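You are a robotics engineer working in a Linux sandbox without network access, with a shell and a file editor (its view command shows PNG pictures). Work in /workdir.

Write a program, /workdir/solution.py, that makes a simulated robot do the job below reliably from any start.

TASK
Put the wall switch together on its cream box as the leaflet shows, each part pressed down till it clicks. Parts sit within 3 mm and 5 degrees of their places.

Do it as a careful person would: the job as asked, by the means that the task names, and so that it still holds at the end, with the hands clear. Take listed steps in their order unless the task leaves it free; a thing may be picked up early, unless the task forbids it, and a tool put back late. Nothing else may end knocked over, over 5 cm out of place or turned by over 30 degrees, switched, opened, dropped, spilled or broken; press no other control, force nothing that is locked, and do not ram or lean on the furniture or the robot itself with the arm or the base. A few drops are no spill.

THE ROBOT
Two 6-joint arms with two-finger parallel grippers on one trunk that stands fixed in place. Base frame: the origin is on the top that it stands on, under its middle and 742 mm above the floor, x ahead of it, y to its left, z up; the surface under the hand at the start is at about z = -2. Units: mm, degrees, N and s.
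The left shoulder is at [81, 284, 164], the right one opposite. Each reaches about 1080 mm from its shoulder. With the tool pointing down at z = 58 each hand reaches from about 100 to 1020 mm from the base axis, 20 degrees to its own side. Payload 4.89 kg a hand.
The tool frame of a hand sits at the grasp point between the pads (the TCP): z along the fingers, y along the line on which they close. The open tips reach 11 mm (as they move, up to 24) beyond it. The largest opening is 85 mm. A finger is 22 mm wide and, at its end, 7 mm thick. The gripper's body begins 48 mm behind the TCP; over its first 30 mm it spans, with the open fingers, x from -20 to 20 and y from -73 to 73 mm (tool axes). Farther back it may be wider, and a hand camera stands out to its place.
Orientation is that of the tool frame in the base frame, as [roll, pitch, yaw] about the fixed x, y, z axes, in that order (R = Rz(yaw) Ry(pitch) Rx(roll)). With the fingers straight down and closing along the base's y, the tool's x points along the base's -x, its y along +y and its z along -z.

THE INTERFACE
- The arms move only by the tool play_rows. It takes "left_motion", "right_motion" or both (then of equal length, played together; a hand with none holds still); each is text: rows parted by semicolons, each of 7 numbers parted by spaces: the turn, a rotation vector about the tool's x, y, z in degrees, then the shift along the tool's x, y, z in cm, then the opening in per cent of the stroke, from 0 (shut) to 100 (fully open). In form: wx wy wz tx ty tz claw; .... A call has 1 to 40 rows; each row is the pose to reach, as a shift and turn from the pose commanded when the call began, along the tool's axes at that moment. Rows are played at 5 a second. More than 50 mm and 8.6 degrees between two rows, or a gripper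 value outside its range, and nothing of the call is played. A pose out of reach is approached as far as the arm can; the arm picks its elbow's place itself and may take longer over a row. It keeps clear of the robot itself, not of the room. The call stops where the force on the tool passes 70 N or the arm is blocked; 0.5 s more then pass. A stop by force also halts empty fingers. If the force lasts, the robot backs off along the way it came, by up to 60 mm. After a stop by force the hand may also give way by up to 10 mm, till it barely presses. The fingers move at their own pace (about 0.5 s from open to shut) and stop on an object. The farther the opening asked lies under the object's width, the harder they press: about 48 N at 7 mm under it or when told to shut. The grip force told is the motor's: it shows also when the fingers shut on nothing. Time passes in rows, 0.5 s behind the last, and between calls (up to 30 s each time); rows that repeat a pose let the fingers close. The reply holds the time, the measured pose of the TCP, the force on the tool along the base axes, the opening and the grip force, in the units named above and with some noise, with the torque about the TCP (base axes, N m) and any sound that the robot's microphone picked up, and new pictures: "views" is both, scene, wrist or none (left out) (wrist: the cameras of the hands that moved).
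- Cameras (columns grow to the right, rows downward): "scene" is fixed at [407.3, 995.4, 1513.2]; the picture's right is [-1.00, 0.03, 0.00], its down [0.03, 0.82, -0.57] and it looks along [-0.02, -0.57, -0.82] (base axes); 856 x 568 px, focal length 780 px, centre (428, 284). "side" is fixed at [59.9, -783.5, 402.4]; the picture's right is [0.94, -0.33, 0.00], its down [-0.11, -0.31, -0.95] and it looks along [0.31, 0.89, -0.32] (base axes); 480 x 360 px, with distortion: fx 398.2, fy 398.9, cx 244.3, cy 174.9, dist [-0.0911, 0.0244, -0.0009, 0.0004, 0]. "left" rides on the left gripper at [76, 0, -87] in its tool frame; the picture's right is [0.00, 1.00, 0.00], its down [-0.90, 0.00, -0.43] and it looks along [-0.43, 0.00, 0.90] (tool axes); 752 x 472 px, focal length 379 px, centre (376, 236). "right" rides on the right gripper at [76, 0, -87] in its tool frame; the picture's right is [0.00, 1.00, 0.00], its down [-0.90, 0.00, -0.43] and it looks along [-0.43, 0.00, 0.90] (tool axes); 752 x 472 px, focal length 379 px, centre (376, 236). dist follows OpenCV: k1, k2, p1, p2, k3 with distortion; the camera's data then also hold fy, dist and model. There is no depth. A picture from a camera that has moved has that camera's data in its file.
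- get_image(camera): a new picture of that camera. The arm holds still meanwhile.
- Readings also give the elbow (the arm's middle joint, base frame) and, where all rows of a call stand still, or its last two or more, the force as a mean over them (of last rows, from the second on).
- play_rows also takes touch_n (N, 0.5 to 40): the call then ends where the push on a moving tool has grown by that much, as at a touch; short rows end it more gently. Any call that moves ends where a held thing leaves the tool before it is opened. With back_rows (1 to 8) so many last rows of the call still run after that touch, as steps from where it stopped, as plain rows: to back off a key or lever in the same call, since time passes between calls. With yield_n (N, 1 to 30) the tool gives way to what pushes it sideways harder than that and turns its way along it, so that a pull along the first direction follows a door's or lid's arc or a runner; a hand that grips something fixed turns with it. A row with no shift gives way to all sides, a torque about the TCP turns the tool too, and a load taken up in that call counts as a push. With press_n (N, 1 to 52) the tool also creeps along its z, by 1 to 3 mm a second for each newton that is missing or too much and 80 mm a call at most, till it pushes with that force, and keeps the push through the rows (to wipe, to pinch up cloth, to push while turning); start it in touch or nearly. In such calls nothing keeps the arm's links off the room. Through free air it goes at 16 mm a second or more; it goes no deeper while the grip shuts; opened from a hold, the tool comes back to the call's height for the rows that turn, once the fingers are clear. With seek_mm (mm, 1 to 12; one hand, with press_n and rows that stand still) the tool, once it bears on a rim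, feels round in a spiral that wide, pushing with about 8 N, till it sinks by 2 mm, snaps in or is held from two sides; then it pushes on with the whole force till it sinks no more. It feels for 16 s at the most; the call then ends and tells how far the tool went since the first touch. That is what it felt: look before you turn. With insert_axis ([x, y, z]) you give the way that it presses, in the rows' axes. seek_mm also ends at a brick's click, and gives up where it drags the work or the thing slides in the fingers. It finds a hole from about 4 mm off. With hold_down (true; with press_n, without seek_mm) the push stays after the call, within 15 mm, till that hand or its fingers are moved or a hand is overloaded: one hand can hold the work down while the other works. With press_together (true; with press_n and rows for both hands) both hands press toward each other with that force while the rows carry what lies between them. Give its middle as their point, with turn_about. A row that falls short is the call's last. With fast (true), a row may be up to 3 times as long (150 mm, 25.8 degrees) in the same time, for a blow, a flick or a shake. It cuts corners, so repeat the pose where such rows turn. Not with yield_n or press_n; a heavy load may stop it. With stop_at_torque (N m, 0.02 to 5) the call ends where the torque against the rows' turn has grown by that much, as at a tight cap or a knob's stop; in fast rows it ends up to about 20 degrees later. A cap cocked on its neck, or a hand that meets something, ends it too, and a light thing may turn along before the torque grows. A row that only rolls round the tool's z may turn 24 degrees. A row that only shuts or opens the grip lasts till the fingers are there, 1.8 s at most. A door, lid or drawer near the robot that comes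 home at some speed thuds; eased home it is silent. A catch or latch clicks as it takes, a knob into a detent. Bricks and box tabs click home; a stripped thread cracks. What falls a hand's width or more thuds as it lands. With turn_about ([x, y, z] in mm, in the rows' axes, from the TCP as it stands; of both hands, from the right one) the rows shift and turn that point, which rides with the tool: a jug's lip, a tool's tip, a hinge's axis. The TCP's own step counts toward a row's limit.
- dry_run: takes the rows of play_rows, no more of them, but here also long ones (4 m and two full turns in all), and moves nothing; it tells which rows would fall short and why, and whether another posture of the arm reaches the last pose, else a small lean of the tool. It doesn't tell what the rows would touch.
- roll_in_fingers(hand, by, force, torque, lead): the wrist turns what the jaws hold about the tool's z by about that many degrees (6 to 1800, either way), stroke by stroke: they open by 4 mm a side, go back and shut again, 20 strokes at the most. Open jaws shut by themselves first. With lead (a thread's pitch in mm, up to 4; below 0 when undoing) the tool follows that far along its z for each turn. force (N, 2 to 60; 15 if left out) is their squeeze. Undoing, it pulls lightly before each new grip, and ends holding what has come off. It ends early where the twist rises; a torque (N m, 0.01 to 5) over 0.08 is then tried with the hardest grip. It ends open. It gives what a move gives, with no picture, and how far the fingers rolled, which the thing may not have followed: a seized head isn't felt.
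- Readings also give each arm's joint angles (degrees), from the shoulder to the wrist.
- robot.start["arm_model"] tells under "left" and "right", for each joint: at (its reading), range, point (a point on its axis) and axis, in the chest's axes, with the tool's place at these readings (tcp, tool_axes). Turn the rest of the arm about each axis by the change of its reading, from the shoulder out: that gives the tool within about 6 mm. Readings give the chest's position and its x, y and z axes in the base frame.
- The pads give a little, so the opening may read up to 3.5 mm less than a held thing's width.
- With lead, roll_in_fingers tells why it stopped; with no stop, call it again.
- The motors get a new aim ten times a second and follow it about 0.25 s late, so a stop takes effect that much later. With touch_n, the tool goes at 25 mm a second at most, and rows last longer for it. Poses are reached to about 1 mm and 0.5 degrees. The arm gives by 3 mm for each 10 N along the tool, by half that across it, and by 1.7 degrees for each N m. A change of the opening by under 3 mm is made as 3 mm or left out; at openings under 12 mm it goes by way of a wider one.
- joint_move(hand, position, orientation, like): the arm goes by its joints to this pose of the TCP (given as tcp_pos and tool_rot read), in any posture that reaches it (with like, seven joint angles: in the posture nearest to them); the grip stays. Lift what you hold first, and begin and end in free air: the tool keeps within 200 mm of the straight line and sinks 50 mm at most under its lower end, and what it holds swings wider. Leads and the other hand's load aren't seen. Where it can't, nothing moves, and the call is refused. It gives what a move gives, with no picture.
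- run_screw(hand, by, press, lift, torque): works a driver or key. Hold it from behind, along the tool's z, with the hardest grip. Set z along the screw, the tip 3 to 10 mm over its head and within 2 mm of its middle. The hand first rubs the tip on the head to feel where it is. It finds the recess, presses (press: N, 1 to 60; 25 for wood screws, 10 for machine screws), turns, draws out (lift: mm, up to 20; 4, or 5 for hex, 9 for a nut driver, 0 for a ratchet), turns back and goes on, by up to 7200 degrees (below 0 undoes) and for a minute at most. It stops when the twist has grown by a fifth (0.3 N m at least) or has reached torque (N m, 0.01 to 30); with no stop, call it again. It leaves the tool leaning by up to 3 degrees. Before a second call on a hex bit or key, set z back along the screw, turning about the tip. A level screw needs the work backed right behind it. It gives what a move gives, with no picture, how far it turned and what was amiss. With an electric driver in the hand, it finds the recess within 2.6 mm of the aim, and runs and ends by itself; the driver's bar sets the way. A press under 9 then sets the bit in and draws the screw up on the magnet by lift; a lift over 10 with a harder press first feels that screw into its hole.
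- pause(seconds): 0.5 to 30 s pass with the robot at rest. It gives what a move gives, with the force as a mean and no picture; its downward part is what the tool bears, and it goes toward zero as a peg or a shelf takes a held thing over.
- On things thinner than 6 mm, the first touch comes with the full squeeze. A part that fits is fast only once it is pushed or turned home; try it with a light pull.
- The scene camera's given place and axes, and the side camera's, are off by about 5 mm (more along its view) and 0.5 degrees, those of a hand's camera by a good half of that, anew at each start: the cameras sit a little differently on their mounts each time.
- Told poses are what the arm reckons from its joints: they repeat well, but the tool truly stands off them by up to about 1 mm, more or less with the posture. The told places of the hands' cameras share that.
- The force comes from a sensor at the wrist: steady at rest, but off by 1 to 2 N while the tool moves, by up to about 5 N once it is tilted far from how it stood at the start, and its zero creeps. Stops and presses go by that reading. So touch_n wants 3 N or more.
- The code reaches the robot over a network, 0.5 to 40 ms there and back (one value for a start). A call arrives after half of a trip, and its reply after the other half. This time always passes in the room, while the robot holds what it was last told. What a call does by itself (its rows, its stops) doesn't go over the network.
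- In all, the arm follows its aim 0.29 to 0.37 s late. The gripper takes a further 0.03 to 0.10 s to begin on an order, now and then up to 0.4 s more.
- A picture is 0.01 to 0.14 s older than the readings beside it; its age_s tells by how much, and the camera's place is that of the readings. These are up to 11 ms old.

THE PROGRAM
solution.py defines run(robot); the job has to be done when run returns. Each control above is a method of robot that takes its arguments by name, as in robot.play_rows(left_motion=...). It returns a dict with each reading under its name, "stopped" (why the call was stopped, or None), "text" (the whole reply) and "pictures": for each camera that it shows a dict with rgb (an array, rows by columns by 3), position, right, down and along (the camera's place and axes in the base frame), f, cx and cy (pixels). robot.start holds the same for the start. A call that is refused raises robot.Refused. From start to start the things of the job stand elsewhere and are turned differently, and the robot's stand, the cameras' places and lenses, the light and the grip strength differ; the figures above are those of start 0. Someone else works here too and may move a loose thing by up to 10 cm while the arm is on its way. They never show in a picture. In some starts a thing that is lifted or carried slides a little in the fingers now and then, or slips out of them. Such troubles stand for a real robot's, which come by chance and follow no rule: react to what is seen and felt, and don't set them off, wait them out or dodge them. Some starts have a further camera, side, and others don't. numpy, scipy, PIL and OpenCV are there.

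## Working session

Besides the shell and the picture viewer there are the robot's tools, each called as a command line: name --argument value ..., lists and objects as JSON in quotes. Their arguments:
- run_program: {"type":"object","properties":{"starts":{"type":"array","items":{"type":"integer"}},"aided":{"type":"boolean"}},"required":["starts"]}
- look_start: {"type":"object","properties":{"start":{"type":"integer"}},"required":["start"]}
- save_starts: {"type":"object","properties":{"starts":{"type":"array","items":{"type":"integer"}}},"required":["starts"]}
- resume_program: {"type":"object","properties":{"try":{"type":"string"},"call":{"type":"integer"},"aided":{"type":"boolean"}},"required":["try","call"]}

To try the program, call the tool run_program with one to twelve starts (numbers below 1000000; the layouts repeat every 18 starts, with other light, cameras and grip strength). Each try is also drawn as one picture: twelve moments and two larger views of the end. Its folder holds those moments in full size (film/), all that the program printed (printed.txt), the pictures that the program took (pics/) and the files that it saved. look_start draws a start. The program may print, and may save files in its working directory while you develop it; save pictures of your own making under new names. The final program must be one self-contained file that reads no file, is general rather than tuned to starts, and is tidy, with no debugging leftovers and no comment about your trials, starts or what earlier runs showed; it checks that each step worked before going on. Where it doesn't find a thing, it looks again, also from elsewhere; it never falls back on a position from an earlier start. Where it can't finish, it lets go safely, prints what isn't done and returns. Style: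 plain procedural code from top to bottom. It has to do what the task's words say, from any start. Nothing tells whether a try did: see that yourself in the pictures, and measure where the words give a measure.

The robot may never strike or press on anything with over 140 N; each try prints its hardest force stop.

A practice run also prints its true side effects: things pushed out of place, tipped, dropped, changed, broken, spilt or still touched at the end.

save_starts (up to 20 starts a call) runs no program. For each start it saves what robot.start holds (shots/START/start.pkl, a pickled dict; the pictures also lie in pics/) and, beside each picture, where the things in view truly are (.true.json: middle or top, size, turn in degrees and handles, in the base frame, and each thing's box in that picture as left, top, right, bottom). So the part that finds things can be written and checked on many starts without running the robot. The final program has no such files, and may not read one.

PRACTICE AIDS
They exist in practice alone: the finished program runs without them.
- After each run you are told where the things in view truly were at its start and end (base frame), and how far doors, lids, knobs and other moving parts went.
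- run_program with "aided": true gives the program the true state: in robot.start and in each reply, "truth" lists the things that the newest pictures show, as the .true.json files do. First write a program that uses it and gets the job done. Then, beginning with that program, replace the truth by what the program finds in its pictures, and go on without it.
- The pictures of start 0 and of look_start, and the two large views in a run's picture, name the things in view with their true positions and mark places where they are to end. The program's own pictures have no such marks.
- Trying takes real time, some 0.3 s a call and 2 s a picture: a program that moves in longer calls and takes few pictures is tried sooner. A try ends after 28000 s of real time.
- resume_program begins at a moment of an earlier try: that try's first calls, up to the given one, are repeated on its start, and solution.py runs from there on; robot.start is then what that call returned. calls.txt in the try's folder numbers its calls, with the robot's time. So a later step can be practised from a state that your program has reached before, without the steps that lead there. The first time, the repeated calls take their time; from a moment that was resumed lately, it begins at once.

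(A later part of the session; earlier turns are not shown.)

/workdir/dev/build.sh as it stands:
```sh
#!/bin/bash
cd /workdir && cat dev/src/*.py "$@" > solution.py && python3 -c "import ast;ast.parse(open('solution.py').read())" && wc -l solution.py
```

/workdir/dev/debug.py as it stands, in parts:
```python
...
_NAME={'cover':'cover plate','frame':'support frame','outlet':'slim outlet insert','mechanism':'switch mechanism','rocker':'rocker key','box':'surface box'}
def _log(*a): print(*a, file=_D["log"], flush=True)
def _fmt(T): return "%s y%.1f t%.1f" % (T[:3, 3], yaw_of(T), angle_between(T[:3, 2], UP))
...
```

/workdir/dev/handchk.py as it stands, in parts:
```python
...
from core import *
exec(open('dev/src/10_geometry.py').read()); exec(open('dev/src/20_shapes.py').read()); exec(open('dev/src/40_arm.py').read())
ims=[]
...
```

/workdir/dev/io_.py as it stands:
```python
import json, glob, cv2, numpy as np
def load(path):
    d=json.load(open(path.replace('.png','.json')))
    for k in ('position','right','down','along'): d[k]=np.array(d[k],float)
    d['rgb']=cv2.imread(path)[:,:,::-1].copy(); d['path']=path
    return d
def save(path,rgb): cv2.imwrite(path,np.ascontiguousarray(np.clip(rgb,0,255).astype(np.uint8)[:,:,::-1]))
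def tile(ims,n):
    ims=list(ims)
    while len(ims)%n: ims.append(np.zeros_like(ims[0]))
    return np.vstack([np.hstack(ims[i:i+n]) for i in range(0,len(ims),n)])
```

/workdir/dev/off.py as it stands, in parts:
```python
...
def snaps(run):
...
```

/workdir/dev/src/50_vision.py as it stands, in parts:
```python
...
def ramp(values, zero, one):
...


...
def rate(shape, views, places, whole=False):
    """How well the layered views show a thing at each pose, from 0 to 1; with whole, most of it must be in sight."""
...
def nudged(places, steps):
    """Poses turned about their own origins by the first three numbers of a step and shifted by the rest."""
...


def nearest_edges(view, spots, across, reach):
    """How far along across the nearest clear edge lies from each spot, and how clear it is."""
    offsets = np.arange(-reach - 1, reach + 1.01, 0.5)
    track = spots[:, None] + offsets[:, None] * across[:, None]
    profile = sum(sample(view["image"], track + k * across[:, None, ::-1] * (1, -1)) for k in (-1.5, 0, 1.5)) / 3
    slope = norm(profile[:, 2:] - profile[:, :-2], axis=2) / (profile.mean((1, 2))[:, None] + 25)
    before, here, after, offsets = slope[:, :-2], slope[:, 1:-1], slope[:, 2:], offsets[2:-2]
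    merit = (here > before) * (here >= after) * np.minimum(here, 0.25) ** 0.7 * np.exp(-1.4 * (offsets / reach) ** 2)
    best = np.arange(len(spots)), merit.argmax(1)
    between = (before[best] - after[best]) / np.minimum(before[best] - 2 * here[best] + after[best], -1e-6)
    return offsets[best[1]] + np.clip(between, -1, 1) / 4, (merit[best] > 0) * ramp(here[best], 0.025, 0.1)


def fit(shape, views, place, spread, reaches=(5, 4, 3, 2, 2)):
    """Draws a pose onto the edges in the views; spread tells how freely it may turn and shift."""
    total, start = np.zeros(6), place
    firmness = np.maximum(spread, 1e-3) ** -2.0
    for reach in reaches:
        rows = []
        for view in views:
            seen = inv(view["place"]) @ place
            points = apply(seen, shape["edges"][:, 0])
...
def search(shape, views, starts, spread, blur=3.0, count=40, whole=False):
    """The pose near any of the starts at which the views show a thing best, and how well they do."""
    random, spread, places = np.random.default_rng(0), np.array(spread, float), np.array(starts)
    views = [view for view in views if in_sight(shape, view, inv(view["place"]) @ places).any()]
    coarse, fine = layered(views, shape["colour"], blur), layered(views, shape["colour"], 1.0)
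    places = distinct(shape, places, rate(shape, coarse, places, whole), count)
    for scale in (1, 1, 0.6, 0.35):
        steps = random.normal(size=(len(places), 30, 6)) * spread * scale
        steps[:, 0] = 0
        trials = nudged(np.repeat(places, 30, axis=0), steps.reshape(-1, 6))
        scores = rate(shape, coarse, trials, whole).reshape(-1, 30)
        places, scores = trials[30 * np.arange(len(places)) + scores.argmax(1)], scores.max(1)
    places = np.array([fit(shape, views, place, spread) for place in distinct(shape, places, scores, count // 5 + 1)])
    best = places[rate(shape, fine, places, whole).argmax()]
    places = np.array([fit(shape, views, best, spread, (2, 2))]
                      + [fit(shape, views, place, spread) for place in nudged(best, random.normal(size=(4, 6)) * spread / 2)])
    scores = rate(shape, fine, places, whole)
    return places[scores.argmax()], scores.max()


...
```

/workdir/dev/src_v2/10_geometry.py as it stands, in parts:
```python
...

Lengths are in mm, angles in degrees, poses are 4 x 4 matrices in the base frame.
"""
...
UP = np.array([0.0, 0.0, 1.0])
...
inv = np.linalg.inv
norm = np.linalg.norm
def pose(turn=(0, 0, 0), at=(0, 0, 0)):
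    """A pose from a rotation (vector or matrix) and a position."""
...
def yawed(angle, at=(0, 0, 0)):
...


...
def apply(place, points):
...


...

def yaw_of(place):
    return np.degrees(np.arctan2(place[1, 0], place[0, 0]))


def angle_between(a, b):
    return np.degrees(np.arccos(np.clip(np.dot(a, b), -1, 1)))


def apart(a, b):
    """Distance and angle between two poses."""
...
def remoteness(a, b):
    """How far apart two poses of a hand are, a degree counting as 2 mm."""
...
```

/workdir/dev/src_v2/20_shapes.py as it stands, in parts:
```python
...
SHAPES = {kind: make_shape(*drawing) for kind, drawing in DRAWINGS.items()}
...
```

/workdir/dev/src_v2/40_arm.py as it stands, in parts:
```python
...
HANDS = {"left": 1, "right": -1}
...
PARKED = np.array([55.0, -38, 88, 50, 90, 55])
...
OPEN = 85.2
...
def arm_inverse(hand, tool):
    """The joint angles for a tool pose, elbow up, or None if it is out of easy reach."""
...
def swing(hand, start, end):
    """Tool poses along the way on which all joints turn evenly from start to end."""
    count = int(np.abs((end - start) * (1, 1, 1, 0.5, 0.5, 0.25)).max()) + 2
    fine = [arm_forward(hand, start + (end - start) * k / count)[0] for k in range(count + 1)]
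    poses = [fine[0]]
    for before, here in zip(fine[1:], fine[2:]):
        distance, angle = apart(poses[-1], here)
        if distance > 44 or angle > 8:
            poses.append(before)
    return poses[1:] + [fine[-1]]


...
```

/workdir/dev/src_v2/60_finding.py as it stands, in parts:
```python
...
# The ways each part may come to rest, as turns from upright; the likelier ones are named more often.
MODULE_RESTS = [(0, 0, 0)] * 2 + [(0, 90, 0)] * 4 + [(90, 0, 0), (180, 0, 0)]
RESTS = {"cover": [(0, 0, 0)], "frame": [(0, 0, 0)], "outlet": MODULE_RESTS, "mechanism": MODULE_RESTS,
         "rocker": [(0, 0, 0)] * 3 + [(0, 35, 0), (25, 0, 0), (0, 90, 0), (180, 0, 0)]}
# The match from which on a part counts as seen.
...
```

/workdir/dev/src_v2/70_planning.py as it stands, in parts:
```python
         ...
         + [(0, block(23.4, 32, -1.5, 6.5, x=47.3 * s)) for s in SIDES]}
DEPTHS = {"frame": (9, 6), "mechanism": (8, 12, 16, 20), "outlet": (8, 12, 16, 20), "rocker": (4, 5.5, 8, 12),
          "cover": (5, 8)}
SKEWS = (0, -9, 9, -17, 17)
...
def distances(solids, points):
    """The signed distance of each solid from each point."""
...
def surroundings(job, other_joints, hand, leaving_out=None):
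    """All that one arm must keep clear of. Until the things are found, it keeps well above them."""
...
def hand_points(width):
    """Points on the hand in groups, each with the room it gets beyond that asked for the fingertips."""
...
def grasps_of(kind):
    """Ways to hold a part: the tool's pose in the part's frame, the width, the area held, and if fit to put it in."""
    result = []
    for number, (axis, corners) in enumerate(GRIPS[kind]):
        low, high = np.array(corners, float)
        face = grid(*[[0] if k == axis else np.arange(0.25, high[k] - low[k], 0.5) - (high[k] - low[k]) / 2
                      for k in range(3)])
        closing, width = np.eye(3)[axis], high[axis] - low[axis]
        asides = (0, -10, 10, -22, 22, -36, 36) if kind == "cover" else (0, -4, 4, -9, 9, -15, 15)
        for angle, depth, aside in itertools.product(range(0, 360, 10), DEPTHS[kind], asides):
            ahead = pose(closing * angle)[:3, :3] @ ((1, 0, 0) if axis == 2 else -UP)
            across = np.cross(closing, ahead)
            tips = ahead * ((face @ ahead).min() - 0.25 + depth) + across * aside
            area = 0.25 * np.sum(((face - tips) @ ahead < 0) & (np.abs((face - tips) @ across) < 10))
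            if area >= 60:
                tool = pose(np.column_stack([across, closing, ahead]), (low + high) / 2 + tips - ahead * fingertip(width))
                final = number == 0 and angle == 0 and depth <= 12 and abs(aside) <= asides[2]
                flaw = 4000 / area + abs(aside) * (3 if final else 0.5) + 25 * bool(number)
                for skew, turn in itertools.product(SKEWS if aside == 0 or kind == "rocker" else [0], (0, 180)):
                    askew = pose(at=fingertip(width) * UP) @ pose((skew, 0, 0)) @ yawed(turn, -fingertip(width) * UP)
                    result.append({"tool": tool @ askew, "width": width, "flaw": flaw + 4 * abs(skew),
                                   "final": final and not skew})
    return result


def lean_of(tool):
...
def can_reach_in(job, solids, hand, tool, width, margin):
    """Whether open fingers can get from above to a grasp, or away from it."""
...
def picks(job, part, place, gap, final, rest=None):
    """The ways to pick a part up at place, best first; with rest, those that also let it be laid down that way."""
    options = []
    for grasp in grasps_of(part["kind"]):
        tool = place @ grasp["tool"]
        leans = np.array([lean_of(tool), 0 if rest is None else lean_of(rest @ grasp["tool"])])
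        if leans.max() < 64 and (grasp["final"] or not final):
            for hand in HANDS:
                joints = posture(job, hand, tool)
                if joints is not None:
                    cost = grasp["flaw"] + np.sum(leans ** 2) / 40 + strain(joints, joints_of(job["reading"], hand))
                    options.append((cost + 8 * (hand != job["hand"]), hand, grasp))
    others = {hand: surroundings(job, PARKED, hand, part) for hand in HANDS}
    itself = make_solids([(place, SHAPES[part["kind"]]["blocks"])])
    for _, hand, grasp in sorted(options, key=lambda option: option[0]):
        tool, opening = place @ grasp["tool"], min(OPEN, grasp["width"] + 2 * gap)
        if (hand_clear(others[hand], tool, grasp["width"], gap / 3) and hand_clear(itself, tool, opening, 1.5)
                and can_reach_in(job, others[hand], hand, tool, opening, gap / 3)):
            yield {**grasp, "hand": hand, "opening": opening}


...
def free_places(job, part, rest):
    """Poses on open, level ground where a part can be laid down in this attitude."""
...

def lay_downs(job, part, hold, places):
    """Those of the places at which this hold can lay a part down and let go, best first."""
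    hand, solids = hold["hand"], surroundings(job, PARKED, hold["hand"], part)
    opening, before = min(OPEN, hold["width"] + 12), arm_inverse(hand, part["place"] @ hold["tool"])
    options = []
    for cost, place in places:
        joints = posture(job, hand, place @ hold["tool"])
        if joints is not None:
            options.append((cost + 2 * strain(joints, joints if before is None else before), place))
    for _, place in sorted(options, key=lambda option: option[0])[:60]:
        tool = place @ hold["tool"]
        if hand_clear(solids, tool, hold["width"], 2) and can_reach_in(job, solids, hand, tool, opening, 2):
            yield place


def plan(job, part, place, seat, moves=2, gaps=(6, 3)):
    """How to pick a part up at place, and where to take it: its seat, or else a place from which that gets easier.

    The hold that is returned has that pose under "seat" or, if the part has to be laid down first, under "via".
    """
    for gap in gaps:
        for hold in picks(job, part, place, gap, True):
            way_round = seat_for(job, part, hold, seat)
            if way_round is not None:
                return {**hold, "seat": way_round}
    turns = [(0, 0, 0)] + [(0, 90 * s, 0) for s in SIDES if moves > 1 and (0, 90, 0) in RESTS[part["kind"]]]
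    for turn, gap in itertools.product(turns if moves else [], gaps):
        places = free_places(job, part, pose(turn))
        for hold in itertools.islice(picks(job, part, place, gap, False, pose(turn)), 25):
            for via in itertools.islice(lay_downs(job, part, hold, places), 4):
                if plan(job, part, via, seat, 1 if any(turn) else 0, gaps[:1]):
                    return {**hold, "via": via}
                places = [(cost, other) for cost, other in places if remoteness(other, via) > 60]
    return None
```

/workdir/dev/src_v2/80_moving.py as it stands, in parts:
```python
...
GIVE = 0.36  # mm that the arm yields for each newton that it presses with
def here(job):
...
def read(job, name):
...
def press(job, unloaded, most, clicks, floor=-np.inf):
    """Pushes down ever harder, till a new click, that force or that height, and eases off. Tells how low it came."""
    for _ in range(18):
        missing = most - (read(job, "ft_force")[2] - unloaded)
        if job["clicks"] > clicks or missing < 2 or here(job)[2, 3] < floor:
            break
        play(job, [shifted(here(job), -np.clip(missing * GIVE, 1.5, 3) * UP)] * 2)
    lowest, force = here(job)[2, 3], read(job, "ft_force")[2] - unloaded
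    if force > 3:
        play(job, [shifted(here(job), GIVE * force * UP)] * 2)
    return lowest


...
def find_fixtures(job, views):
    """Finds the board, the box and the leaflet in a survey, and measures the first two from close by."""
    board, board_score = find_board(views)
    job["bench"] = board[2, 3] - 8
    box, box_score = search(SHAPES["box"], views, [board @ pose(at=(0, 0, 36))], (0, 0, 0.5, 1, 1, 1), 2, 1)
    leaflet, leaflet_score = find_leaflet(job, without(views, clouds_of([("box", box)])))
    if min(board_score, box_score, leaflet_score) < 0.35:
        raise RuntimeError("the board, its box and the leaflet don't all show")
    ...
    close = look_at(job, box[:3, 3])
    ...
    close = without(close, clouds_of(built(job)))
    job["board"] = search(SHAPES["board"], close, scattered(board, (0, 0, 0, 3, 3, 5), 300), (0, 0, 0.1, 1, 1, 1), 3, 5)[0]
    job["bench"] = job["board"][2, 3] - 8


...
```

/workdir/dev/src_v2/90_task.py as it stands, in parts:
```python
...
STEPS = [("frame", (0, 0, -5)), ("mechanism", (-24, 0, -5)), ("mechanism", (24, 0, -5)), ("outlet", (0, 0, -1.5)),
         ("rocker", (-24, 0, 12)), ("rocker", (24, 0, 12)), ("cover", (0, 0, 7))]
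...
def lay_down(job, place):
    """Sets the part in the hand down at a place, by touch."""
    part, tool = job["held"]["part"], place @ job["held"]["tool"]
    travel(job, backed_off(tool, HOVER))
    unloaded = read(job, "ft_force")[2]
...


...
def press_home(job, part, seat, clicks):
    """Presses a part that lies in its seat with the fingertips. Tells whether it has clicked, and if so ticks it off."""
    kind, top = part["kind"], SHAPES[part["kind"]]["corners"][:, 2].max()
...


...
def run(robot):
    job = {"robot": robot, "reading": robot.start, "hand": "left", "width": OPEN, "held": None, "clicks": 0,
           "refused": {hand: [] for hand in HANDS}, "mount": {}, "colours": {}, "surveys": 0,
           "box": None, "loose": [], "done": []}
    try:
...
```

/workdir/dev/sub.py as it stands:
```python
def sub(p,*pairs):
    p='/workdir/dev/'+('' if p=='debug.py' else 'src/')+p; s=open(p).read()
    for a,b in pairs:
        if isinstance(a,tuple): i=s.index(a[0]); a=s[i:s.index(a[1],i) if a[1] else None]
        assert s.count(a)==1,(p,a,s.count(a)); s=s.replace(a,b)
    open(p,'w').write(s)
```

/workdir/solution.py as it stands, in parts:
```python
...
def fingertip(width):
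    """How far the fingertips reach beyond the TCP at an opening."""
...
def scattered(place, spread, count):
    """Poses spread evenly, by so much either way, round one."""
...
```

```bash
cd /workdir && python3 - <<'E'
exec(open('dev/sub.py').read())
sub('70_planning.py',('seat, moves=2, gaps','seat, moves=3, gaps'),(('    turns = [(0, 0, 0)] + [(0, 90 * s, 0)',None),'''    rolls = [roll for roll in (0, 1, -1, 2) if abs(roll) < moves and (0, 90 * abs(roll), 0) in RESTS[part["kind"]]]
    for roll, gap in itertools.product(rolls, gaps):
        rest = pose((0, 90 * roll, 0))
        places = free_places(job, part, rest)
        for hold in itertools.islice(picks(job, part, place, gap, False, rest), 25):
            for via in itertools.islice(lay_downs(job, part, hold, places), 4):
                if plan(job, part, via, seat, abs(roll), gaps[:1]):
                    return {**hold, "via": via}
                places = [(cost, other) for cost, other in places if remoteness(other, via) > 60]
    return None
'''))
sub('60_finding.py',('[(90, 0, 0), (180, 0, 0)]','[(90, 0, 0), (0, 180, 0)]'),('(0, 90, 0), (180, 0, 0)]}','(0, 90, 0), (0, 180, 0)]}'))
E
cat > dev/t_dbg.py <<'E'
exec(open('/workdir/dev/off.py').read())
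np.set_printoptions(precision=0)
for a in sys.argv[1:]:
    run,n=a.split(':'); S=snaps(run); s=S[int(n)]; job=dict(s['job']); job['reading']=s['reading']; kind,at=STEPS[len(job['done'])]
    part=min([p for p in job['loose'] if p['kind']==kind],key=lambda p:norm(p['place'][:3,3]-here(job)[:3,3])); msg=a
    for it in range(5):
        t=time.time(); h=plan(job,part,part['place'],pose(at=at))
        if h is None: msg+=' NONE %.0fs'%(time.time()-t); break
        msg+=' | %s l%.0f f%.0f %.0fs'%(h['hand'][0],lean_of(part['place']@h['tool']),h['flaw'],time.time()-t)
        if 'via' not in h: break
        part['place']=h['via']; msg+=' -> %s t%.0f l%.0f'%(h['via'][:3,3],angle_between(h['via'][:3,2],UP),lean_of(h['via']@h['tool']))
    print(msg)
E
python3 dev/t_dbg.py 020_start29:73 020_start29:89 020_start39:37 020_start39:39 020_start40:89 020_start40:107
```

```text
020_start29:73 NONE 18s
020_start29:89 NONE 24s
020_start39:37 | r l23 f23 6s -> [ 90. 120.   9.] t180 l20 | l l31 f89 2s -> [255. 285.  12.] t90 l60 | r l40 f16 0s -> [ 90. 240.   9.] t0 l50 | r l0 f25 0s
020_start39:39 | r l20 f16 5s -> [ 90. 120.   9.] t180 l20 | l l31 f89 1s -> [255. 285.  12.] t90 l60 | r l40 f16 0s -> [ 90. 240.   9.] t0 l50 | r l0 f25 0s
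020_start40:89 NONE 3s
020_start40:107 NONE 4s
```

```bash
cd /workdir && python3 - <<'E'
exec(open('dev/sub.py').read())
sub('70_planning.py',('if area >= 60:','if area >= (40 if kind == "rocker" else 60):'),('"rocker": (4, 5.5, 8, 12),\n          "cover"','\n          "rocker": (4, 5.5, 8, 10, 12), "cover"'),('(8, 12, 16, 20), \n','(8, 12, 16, 20),\n'))
E
python3 dev/t_dbg.py 020_start29:73 020_start29:89 020_start40:89 020_start40:107; awk '/PIC 124$/,0' runs/020_start40/log.txt | grep "^PLAN\|FAIL" | cut -c1-170 | head -8;  awk '/PIC 102$/,0' runs/020_start29/log.txt | grep "^PLAN\|FAIL" | cut -c1-170 | head -8
```

```text
020_start29:73 NONE 52s
020_start29:89 NONE 65s
020_start40:89 NONE 11s
020_start40:107 NONE 4s
PLAN rocker [ 136.3 -248.1   13. ] y105.4 t156.9 ('right', 44.8, 57, 30, 94, '[ 14.4   3.4 -14. ]', '[ 390.  -360.     6.5] y-20.0 t90.0') (1.7s)
PLAN rocker [ 390.1 -359.5    7.5] y-109.6 t90.0 ('left', 44.8, 57, 50, 39, '[12.5  0.  17.8]', '[ 300. -210.    2.] y80.0 t0.0') (0.2s)
PLAN rocker [ 388.3 -358.1    8.5] y-174.6 t91.0 ('left', 44.8, 57, 51, 39, '[12.5  0.  17.8]', '[ 300. -210.    2.] y80.0 t0.0') (0.3s)
PLAN rocker [ 300.2 -210.1    2.9] y80.3 t0.2 ('left', 44.8, 57, 0, 29, '[ 0.   0.  20.2]', 'final') (0.1s)
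PLAN rocker [ 299.6 -213.4    2.9] y80.3 t1.4 ('left', 44.8, 57, 1, 29, '[ 0.   0.  20.2]', 'final') (0.1s)
PLAN cover [ 187.6 -317.    13.4] y174.6 t0.6 ('left', 74.6, 85, 1, 25, '[ 0.   0.  13.1]', 'final') (0.2s)
PLAN cover [ 187.7 -316.6   14.8] y174.1 t0.5 ('left', 74.6, 85, 0, 25, '[ 0.   0.  13.1]', 'final') (0.0s)
FAIL put_in RuntimeError('the cover is not in the fingers')
PLAN rocker [218.1 -94.3  15.2] y92.5 t145.8 ('left', 44.8, 57, 4, 58, '[ 11.1   0.  -16.2]', '[240.  135.   12.9] y40.0 t90.0') (1.2s)
PLAN rocker [217.9 -94.3  14.5] y92.3 t146.6 ('left', 44.8, 51, 4, 58, '[ 11.1   0.  -16.2]', '[240.  135.   12.9] y40.0 t90.0') (1.7s)
PLAN rocker [240.2 135.5  14.1] y130.0 t90.0 ('left', 44.8, 57, 40, 55, '[13.   0.  19.1]', '[240.  150.    8.4] y40.0 t0.0') (0.4s)
PLAN rocker [240.5 134.4  12.9] y-160.2 t90.5 ('left', 44.8, 57, 31, 55, '[16.1  0.  16.9]', '[240.  150.    8.4] y40.0 t0.0') (0.6s)
PLAN rocker [240.2 149.8   9.9] y40.1 t0.1 ('left', 44.8, 57, 0, 29, '[ 0.   0.  20.2]', 'final') (0.0s)
PLAN rocker [239.  148.2   9.4] y39.3 t1.1 ('left', 44.8, 57, 1, 29, '[ 0.   0.  20.2]', 'final') (0.1s)
PLAN cover [ 247.  -353.     8.2] y161.4 t7.2 ('left', 74.6, 85, 7, 25, '[ 0.   0.  13.1]', 'final') (0.2s)
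PLAN cover [ 246.3 -352.7    8.9] y161.4 t7.4 ('left', 74.6, 85, 7, 25, '[ 0.   0.  13.1]', 'final') (0.0s)
```

```bash
cd /workdir && cat > dev/t_dbg2.py <<'E'
exec(open('/workdir/dev/off.py').read())
np.set_printoptions(precision=0)
s=snaps('020_start40')[89]; job=dict(s['job']); job['reading']=s['reading']; kind,at=STEPS[len(job['done'])]
part=min([p for p in job['loose'] if p['kind']==kind],key=lambda p:norm(p['place'][:3,3]-here(job)[:3,3]))
print(job['bench'],apply(part['place'],SHAPES[kind]['corners'])[:,2].min())
for p in (part['place'],yawed(20,(330,-350,job['bench']+6.2))@pose((0,180,0))):
  part['place']=p
  for roll in (1,-1,2):
    rest=pose((0,90*roll,0)); places=free_places(job,part,rest)
    for gap in (6,3):
        H=list(itertools.islice(picks(job,part,p,gap,False,rest),25))
        print(roll,gap,len(H),[(round(lean_of(p@h['tool'])),round(lean_of(rest@h['tool'])),round(h['flaw']),len(list(itertools.islice(lay_downs(job,part,h,places),2)))) for h in H[:3]])
E
python3 dev/t_dbg2.py
```

```text
-4.549666910291622 -5.077396981048855
1 6 0 []
1 3 0 []
-1 6 0 []
-1 3 0 []
2 6 25 [(20, 20, 158, 0), (20, 20, 158, 0), (21, 41, 142, 0)]
2 3 25 [(1, 20, 79, 0), (1, 20, 79, 0), (11, 10, 89, 0)]
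1 6 0 []
1 3 0 []
-1 6 0 []
-1 3 0 []
2 6 25 [(0, 0, 50, 2), (0, 0, 50, 2), (0, 0, 50, 2)]
2 3 25 [(0, 0, 36, 0), (0, 0, 36, 0), (0, 0, 36, 0)]
```

```bash
cd /workdir && python3 - <<'E'
exec(open('dev/sub.py').read())
sub('70_planning.py',('(40 if kind','(28 if kind'),('''def lay_downs(job, part, hold, places):''','''def lay_downs(job, part, hold, places):'''),
('''    opening, before = min(OPEN, hold["width"] + 12), arm_inverse(hand, part["place"] @ hold["tool"])
''','''    opening, margin = min(OPEN, hold["width"] + 12), hold["margin"]
    before = arm_inverse(hand, part["place"] @ hold["tool"])
'''),('hold["width"], 2) and can_reach_in(job, solids, hand, tool, opening, 2):','hold["width"], margin) and can_reach_in(job, solids, hand, tool, opening, margin):'),
('"opening": opening}','"opening": opening, "margin": gap / 3}'))
E
python3 dev/t_dbg2.py;  python3 dev/t_dbg.py 020_start29:73 020_start29:89 020_start40:89 020_start40:107
```

```text
-4.549666910291622 -5.077396981048855
1 6 0 []
1 3 0 []
-1 6 0 []
-1 3 0 []
2 6 25 [(20, 20, 158, 0), (20, 20, 158, 0), (21, 41, 142, 0)]
2 3 25 [(1, 20, 79, 0), (1, 20, 79, 0), (11, 10, 89, 0)]
1 6 0 []
1 3 0 []
-1 6 0 []
-1 3 0 []
2 6 25 [(0, 0, 50, 2), (0, 0, 50, 2), (0, 0, 50, 2)]
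2 3 25 [(0, 0, 36, 2), (0, 0, 36, 2), (0, 0, 36, 2)]
020_start29:73 | r l15 f103 7s -> [240. 135.  13.] t90 l40 | r l40 f56 1s -> [240. 150.   8.] t0 l50 | l l0 f29 0s
020_start29:89 | r l23 f108 6s -> [240. 135.  13.] t90 l50 | r l40 f56 1s -> [240. 150.   8.] t0 l50 | r l0 f29 0s
020_start40:89 NONE 16s
020_start40:107 | r l49 f139 3s -> [  90. -135.    6.] t90 l41 | l l0 f48 6s -> [  90. -135.    6.] t90 l0 | r l50 f39 1s -> [  90. -135.    2.] t0 l40 | l l0 f29 0s
```

```bash
cd /workdir && python3 - <<'E'
s=open('dev/t_dbg2.py').read(); exec(s[:s.index('for p in (part')])
p=yawed(20,(330,-350,job['bench']+6.2))@pose((0,180,0)); part['place']=p; rest=pose((0,90,0)); so=surroundings(job,PARKED,'right',part)
for g in grasps_of('rocker'):
    T=p@g['tool']
    if max(lean_of(T),lean_of(rest@g['tool']))<64 and abs(T[2,1])<.01:
        c=[round(float(distances(so,apply(T,P)).min()-e),1) for P,e in hand_points(45)]
        if c[0]>0: print(round(lean_of(T)),round(g['flaw']),c,[arm_inverse(h,T) is not None for h in HANDS])
print(apply(inv(job['board']),p[:3,3]))
E
```

```text
-4.549666910291622 -5.077396981048855
30 114 [1.5, 1.5, 26.0, 2.3] [True, True]
30 114 [1.5, 1.5, 26.0, -7.3] [True, True]
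30 95 [1.4, 1.4, 30.0, 4.7] [True, True]
30 95 [1.4, 1.4, 30.0, -5.8] [True, True]
30 127 [2.1, 2.1, 33.5, 6.5] [True, True]
30 127 [2.1, 2.1, 33.5, -4.0] [True, True]
30 75 [0.4, 0.4, 31.8, 6.8] [True, True]
30 75 [0.4, 0.4, 31.8, -3.7] [True, True]
40 128 [0.9, 0.9, 7.1, -18.9] [True, True]
40 128 [0.9, 0.9, 7.1, -18.9] [True, True]
40 108 [1.6, 1.6, 11.4, -17.3] [True, True]
40 108 [1.6, 1.6, 11.4, -17.3] [True, True]
40 70 [0.1, 0.1, 11.9, -16.9] [True, True]
40 70 [0.1, 0.1, 11.9, -16.9] [True, True]
40 116 [1.7, 1.7, 17.0, -15.2] [True, True]
40 116 [1.7, 1.7, 17.0, -15.2] [True, True]
50 103 [1.1, 1.1, -4.3, -23.2] [True, True]
50 103 [1.1, 1.1, -4.3, -23.2] [True, True]
[335. 136.  -2.]
```

```bash
cd /workdir
dev/build.sh; awk 'length>120{print FILENAME": "FNR": "length}' dev/src/*.py; python3 - <<'E'
import ast,re
s=open('solution.py').read(); t=ast.parse(s)
names=[n.name for n in t.body if isinstance(n,ast.FunctionDef)]+[x.id for n in t.body if isinstance(n,ast.Assign) for g in n.targets for x in ast.walk(g) if isinstance(x,ast.Name)]
print('unused',[n for n in names if len(re.findall(r'\b%s\b'%n,s))<2], 'dups',[n for n in set(names) if names.count(n)>1])
for f in t.body:
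    if isinstance(f,ast.FunctionDef):
        st={x.id for x in ast.walk(f) if isinstance(x,ast.Name) and isinstance(x.ctx,ast.Store)}|{a.arg for a in f.args.args}; ld={x.id for x in ast.walk(f) if isinstance(x,ast.Name) and isinstance(x.ctx,ast.Load)}
        if st-ld-{'_'}: print(f.name,'unused',st-ld-{'_'})
        if st&set(names): print(f.name,'shadows',st&set(names))
E
grep -n "#" solution.py | grep -v -- "-----" | cut -c1-160
export OMP_NUM_THREADS=1 OPENBLAS_NUM_THREADS=1; (python3 dev/t_moved.py 1 > /tmp/a.txt 2>&1 &  (python3 dev/t_plan.py $(seq 0 17) | grep -c NONE; python3 dev/t_moved.py 3) > /tmp/b.txt 2>&1; wait); cat /tmp/a.txt /tmp/b.txt
```

```text
1478 solution.py
dev/src/50_vision.py: 262: 126
dev/src/70_planning.py: 110: 122
dev/src/80_moving.py: 244: 123
dev/src/90_task.py: 109: 121
unused ['yaw_of', 'run'] dups []
swing shadows {'here'}
nearest_edges shadows {'here'}
press shadows {'missing'}
lay_down unused {'part'}
142:# For each kind of thing: its colour, the cuboids it is made of, and the edges that a camera sees on it.
218:# The robot's fixed parts: the plates under the arms, and the foot, plate and post of the mast between them.
309:# How well a brightness, relative to the bench round it, suits each colour of plastic.
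313:BATCH = 400  # so many poses are rated at a time, to spare memory
588:# The ways each part may come to rest, as turns from upright; the likelier ones are named more often.
592:# The match from which on a part counts as seen.
748:# Where each part can be gripped: the axis that the fingers close along, and the piece between them.
749:# A part is put in by the first of its grips; the others serve to turn it or to fetch it out of a tight spot.
759:BERTH = 30.0  # the robot keeps its fingers about this far from the bases and shoulders of its arms
983:GIVE = 0.36  # mm that the arm yields for each newton that it presses with
1259:# The leaflet's steps: each part with the place of its middle, from the middle of the box's top.
1262:# Parts that are open in the middle are pressed elsewhere: at these offsets along the box, with these openings.
1378:                set_width(job, width + 14)  # else the fingers cling to the modules between them
248 0 [0. 1. 6.]
0
247 0 [0. 1. 6.]
```

```bash
cd /workdir && python3 - <<'E'
exec(open('dev/sub.py').read())
sub('10_geometry.py',('''def yaw_of(place):
    return np.degrees(np.arctan2(place[1, 0], place[0, 0]))


''',''),('''Lengths are in mm,''','''The hand cameras survey the bench, and the things are found by matching their edges and colours. Each part is
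then measured from close by, turned upright if need be, lined up over its seat and pressed down till it clicks.
Lengths are in mm,'''))
Y='def yaw_of(place): return np.degrees(np.arctan2(place[1, 0], place[0, 0]))\n'
open('dev/off.py','a').write(Y); s=open('dev/debug.py').read(); open('dev/debug.py','w').write(s.replace('def _log(',Y+'def _log(',1))
sub('40_arm.py',('for before, here in zip','for before, after in zip'),('apart(poses[-1], here)','apart(poses[-1], after)'))
sub('50_vision.py',(('    before, here, after, offsets','def fit('),'''    before, peak, after, offsets = slope[:, :-2], slope[:, 1:-1], slope[:, 2:], offsets[2:-2]
    merit = (peak > before) * (peak >= after) * np.minimum(peak, 0.25) ** 0.7 * np.exp(-1.4 * (offsets / reach) ** 2)
    best = np.arange(len(spots)), merit.argmax(1)
    between = (before[best] - after[best]) / np.minimum(before[best] - 2 * peak[best] + after[best], -1e-6)
    return offsets[best[1]] + np.clip(between, -1, 1) / 4, (merit[best] > 0) * ramp(peak[best], 0.025, 0.1)


'''),(('    places = np.array([fit(shape, views, best, spread, (2, 2))]','    scores = rate(shape, fine, places, whole)\n    return'),'''    others = [fit(shape, views, place, spread) for place in nudged(best, random.normal(size=(4, 6)) * spread / 2)]
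    places = np.array([fit(shape, views, best, spread, (2, 2))] + others)
'''))
sub('70_planning.py',('''                tool = pose(np.column_stack([across, closing, ahead]), (low + high) / 2 + tips - ahead * fingertip(width))
''','''                tcp = (low + high) / 2 + tips - ahead * fingertip(width)
                tool = pose(np.column_stack([across, closing, ahead]), tcp)
'''))
sub('80_moving.py',('''    job["board"] = search(SHAPES["board"], close, scattered(board, (0, 0, 0, 3, 3, 5), 300), (0, 0, 0.1, 1, 1, 1), 3, 5)[0]
''','''    starts = scattered(board, (0, 0, 0, 3, 3, 5), 300)
    job["board"] = search(SHAPES["board"], close, starts, (0, 0, 0.1, 1, 1, 1), 3, 5)[0]
'''),('        missing = most -','        lacking = most -'),('or missing < 2','or lacking < 2'),('np.clip(missing * GIVE','np.clip(lacking * GIVE'))
sub('90_task.py',('''    part, tool = job["held"]["part"], place @ job["held"]["tool"]
''','''    tool = place @ job["held"]["tool"]
'''),('Tells whether it has clicked, and if so ticks it off.','Tells whether it clicked, and if so ticks it off.'),
('"surveys": 0,\n','"surveys": 0, "lenience": 0,\n'))
E
dev/build.sh; awk 'length>120{print FNR": "length}' solution.py; sed -n '/^def find_part/,/^def pick_up/p;/^def install/,$p' solution.py; OMP_NUM_THREADS=1 python3 dev/t_find.py 3; rm -rf dev/src_v3; cp -r dev/src dev/src_v3
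cat > dev/judge.py <<'E'
"""usage: paste 'truly, at the end' lines on stdin"""
import sys,re,numpy as np
W=[('support frame',0,13),('switch mechanism',-24,13),('switch mechanism',24,13),('slim outlet insert',0,16.5),('rocker key',-24,30),('rocker key',24,30),('cover plate',0,25)]
E
```

```text
1478 solution.py
def find_part(job, kind, seat):
    """A loose part of this kind, measured from close by with the hand that is to take it."""
    for attempt in range(8):
        job["lenience"] = 0.025 * attempt
        parts = [part for part in job["loose"] if part["kind"] == kind]
        if not parts:
            views = survey(job)
            if job["box"] is None:
                find_fixtures(job, views)
            review(job, views)
            if kind in missing(job):
                review(job, look_at(job, job["box"][:3, 3]))
            continue
        part = min(parts, key=lambda part: (beside_box(job, part["place"][:3, 3]) > 15, part["setbacks"] // 2,
                                            part["place"][2, 2] < 0.8))
        hold, last_seen = plan(job, part, part["place"], seat), part["place"][:3, 3]
        use(job, hold["hand"] if hold else job["hand"])
        review(job, look_at(job, last_seen), part)
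        if any(part is other for other in job["loose"]) and norm(part["place"][:3, 3] - last_seen) < 30:
            return part
        if kind in missing(job):
            review(job, look_at(job, last_seen, 300))
    raise LookupError("no %s is to be seen" % kind)


def pick_up(job, part, hold):
def install(job, kind, seat):
    """Gets a part of this kind into its seat, turning it upright first if need be. Starts anew after a setback."""
    clicks = job["clicks"]
    for attempt in range(15):
        part = None
        if attempt % 5 == 0:
            job["refused"] = {hand: [] for hand in HANDS}
        try:
            part = find_part(job, kind, seat)
            if lies_in(job, part, seat) and press_home(job, part, seat, clicks):
                return
            hold = plan(job, part, part["place"], seat)
            if hold is None:
                raise RuntimeError("there is no way to take hold of the %s" % kind)
            pick_up(job, part, hold)
            if "seat" in hold:
                put_in(job)
                return
            lay_down(job, hold["via"])
        except (RuntimeError, job["robot"].Refused) as setback:
            print("Trying again:", setback)
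            if part:
                part["setbacks"] += 1
            get_clear(job)
            if part and part["setbacks"] == 4:
                forget(job, part)
    raise RuntimeError("too many setbacks with the " + kind)


def run(robot):
    job = {"robot": robot, "reading": robot.start, "hand": "left", "width": OPEN, "held": None, "clicks": 0,
           "refused": {hand: [] for hand in HANDS}, "mount": {}, "colours": {}, "surveys": 0, "lenience": 0,
           "box": None, "loose": [], "done": []}
    try:
        get_ready(job)
        for kind, middle in STEPS:
            install(job, kind, pose(at=middle))
            print("The %s clicked into place." % kind)
    except (RuntimeError, LookupError, robot.Refused) as trouble:
        print("Giving up: %s. Not put in: %s." % (trouble, ", ".join(kind for kind, _ in STEPS[len(job["done"]):])))
    get_clear(job)
3: c74 f69 o73 m68 m57 r78 r78  16
```

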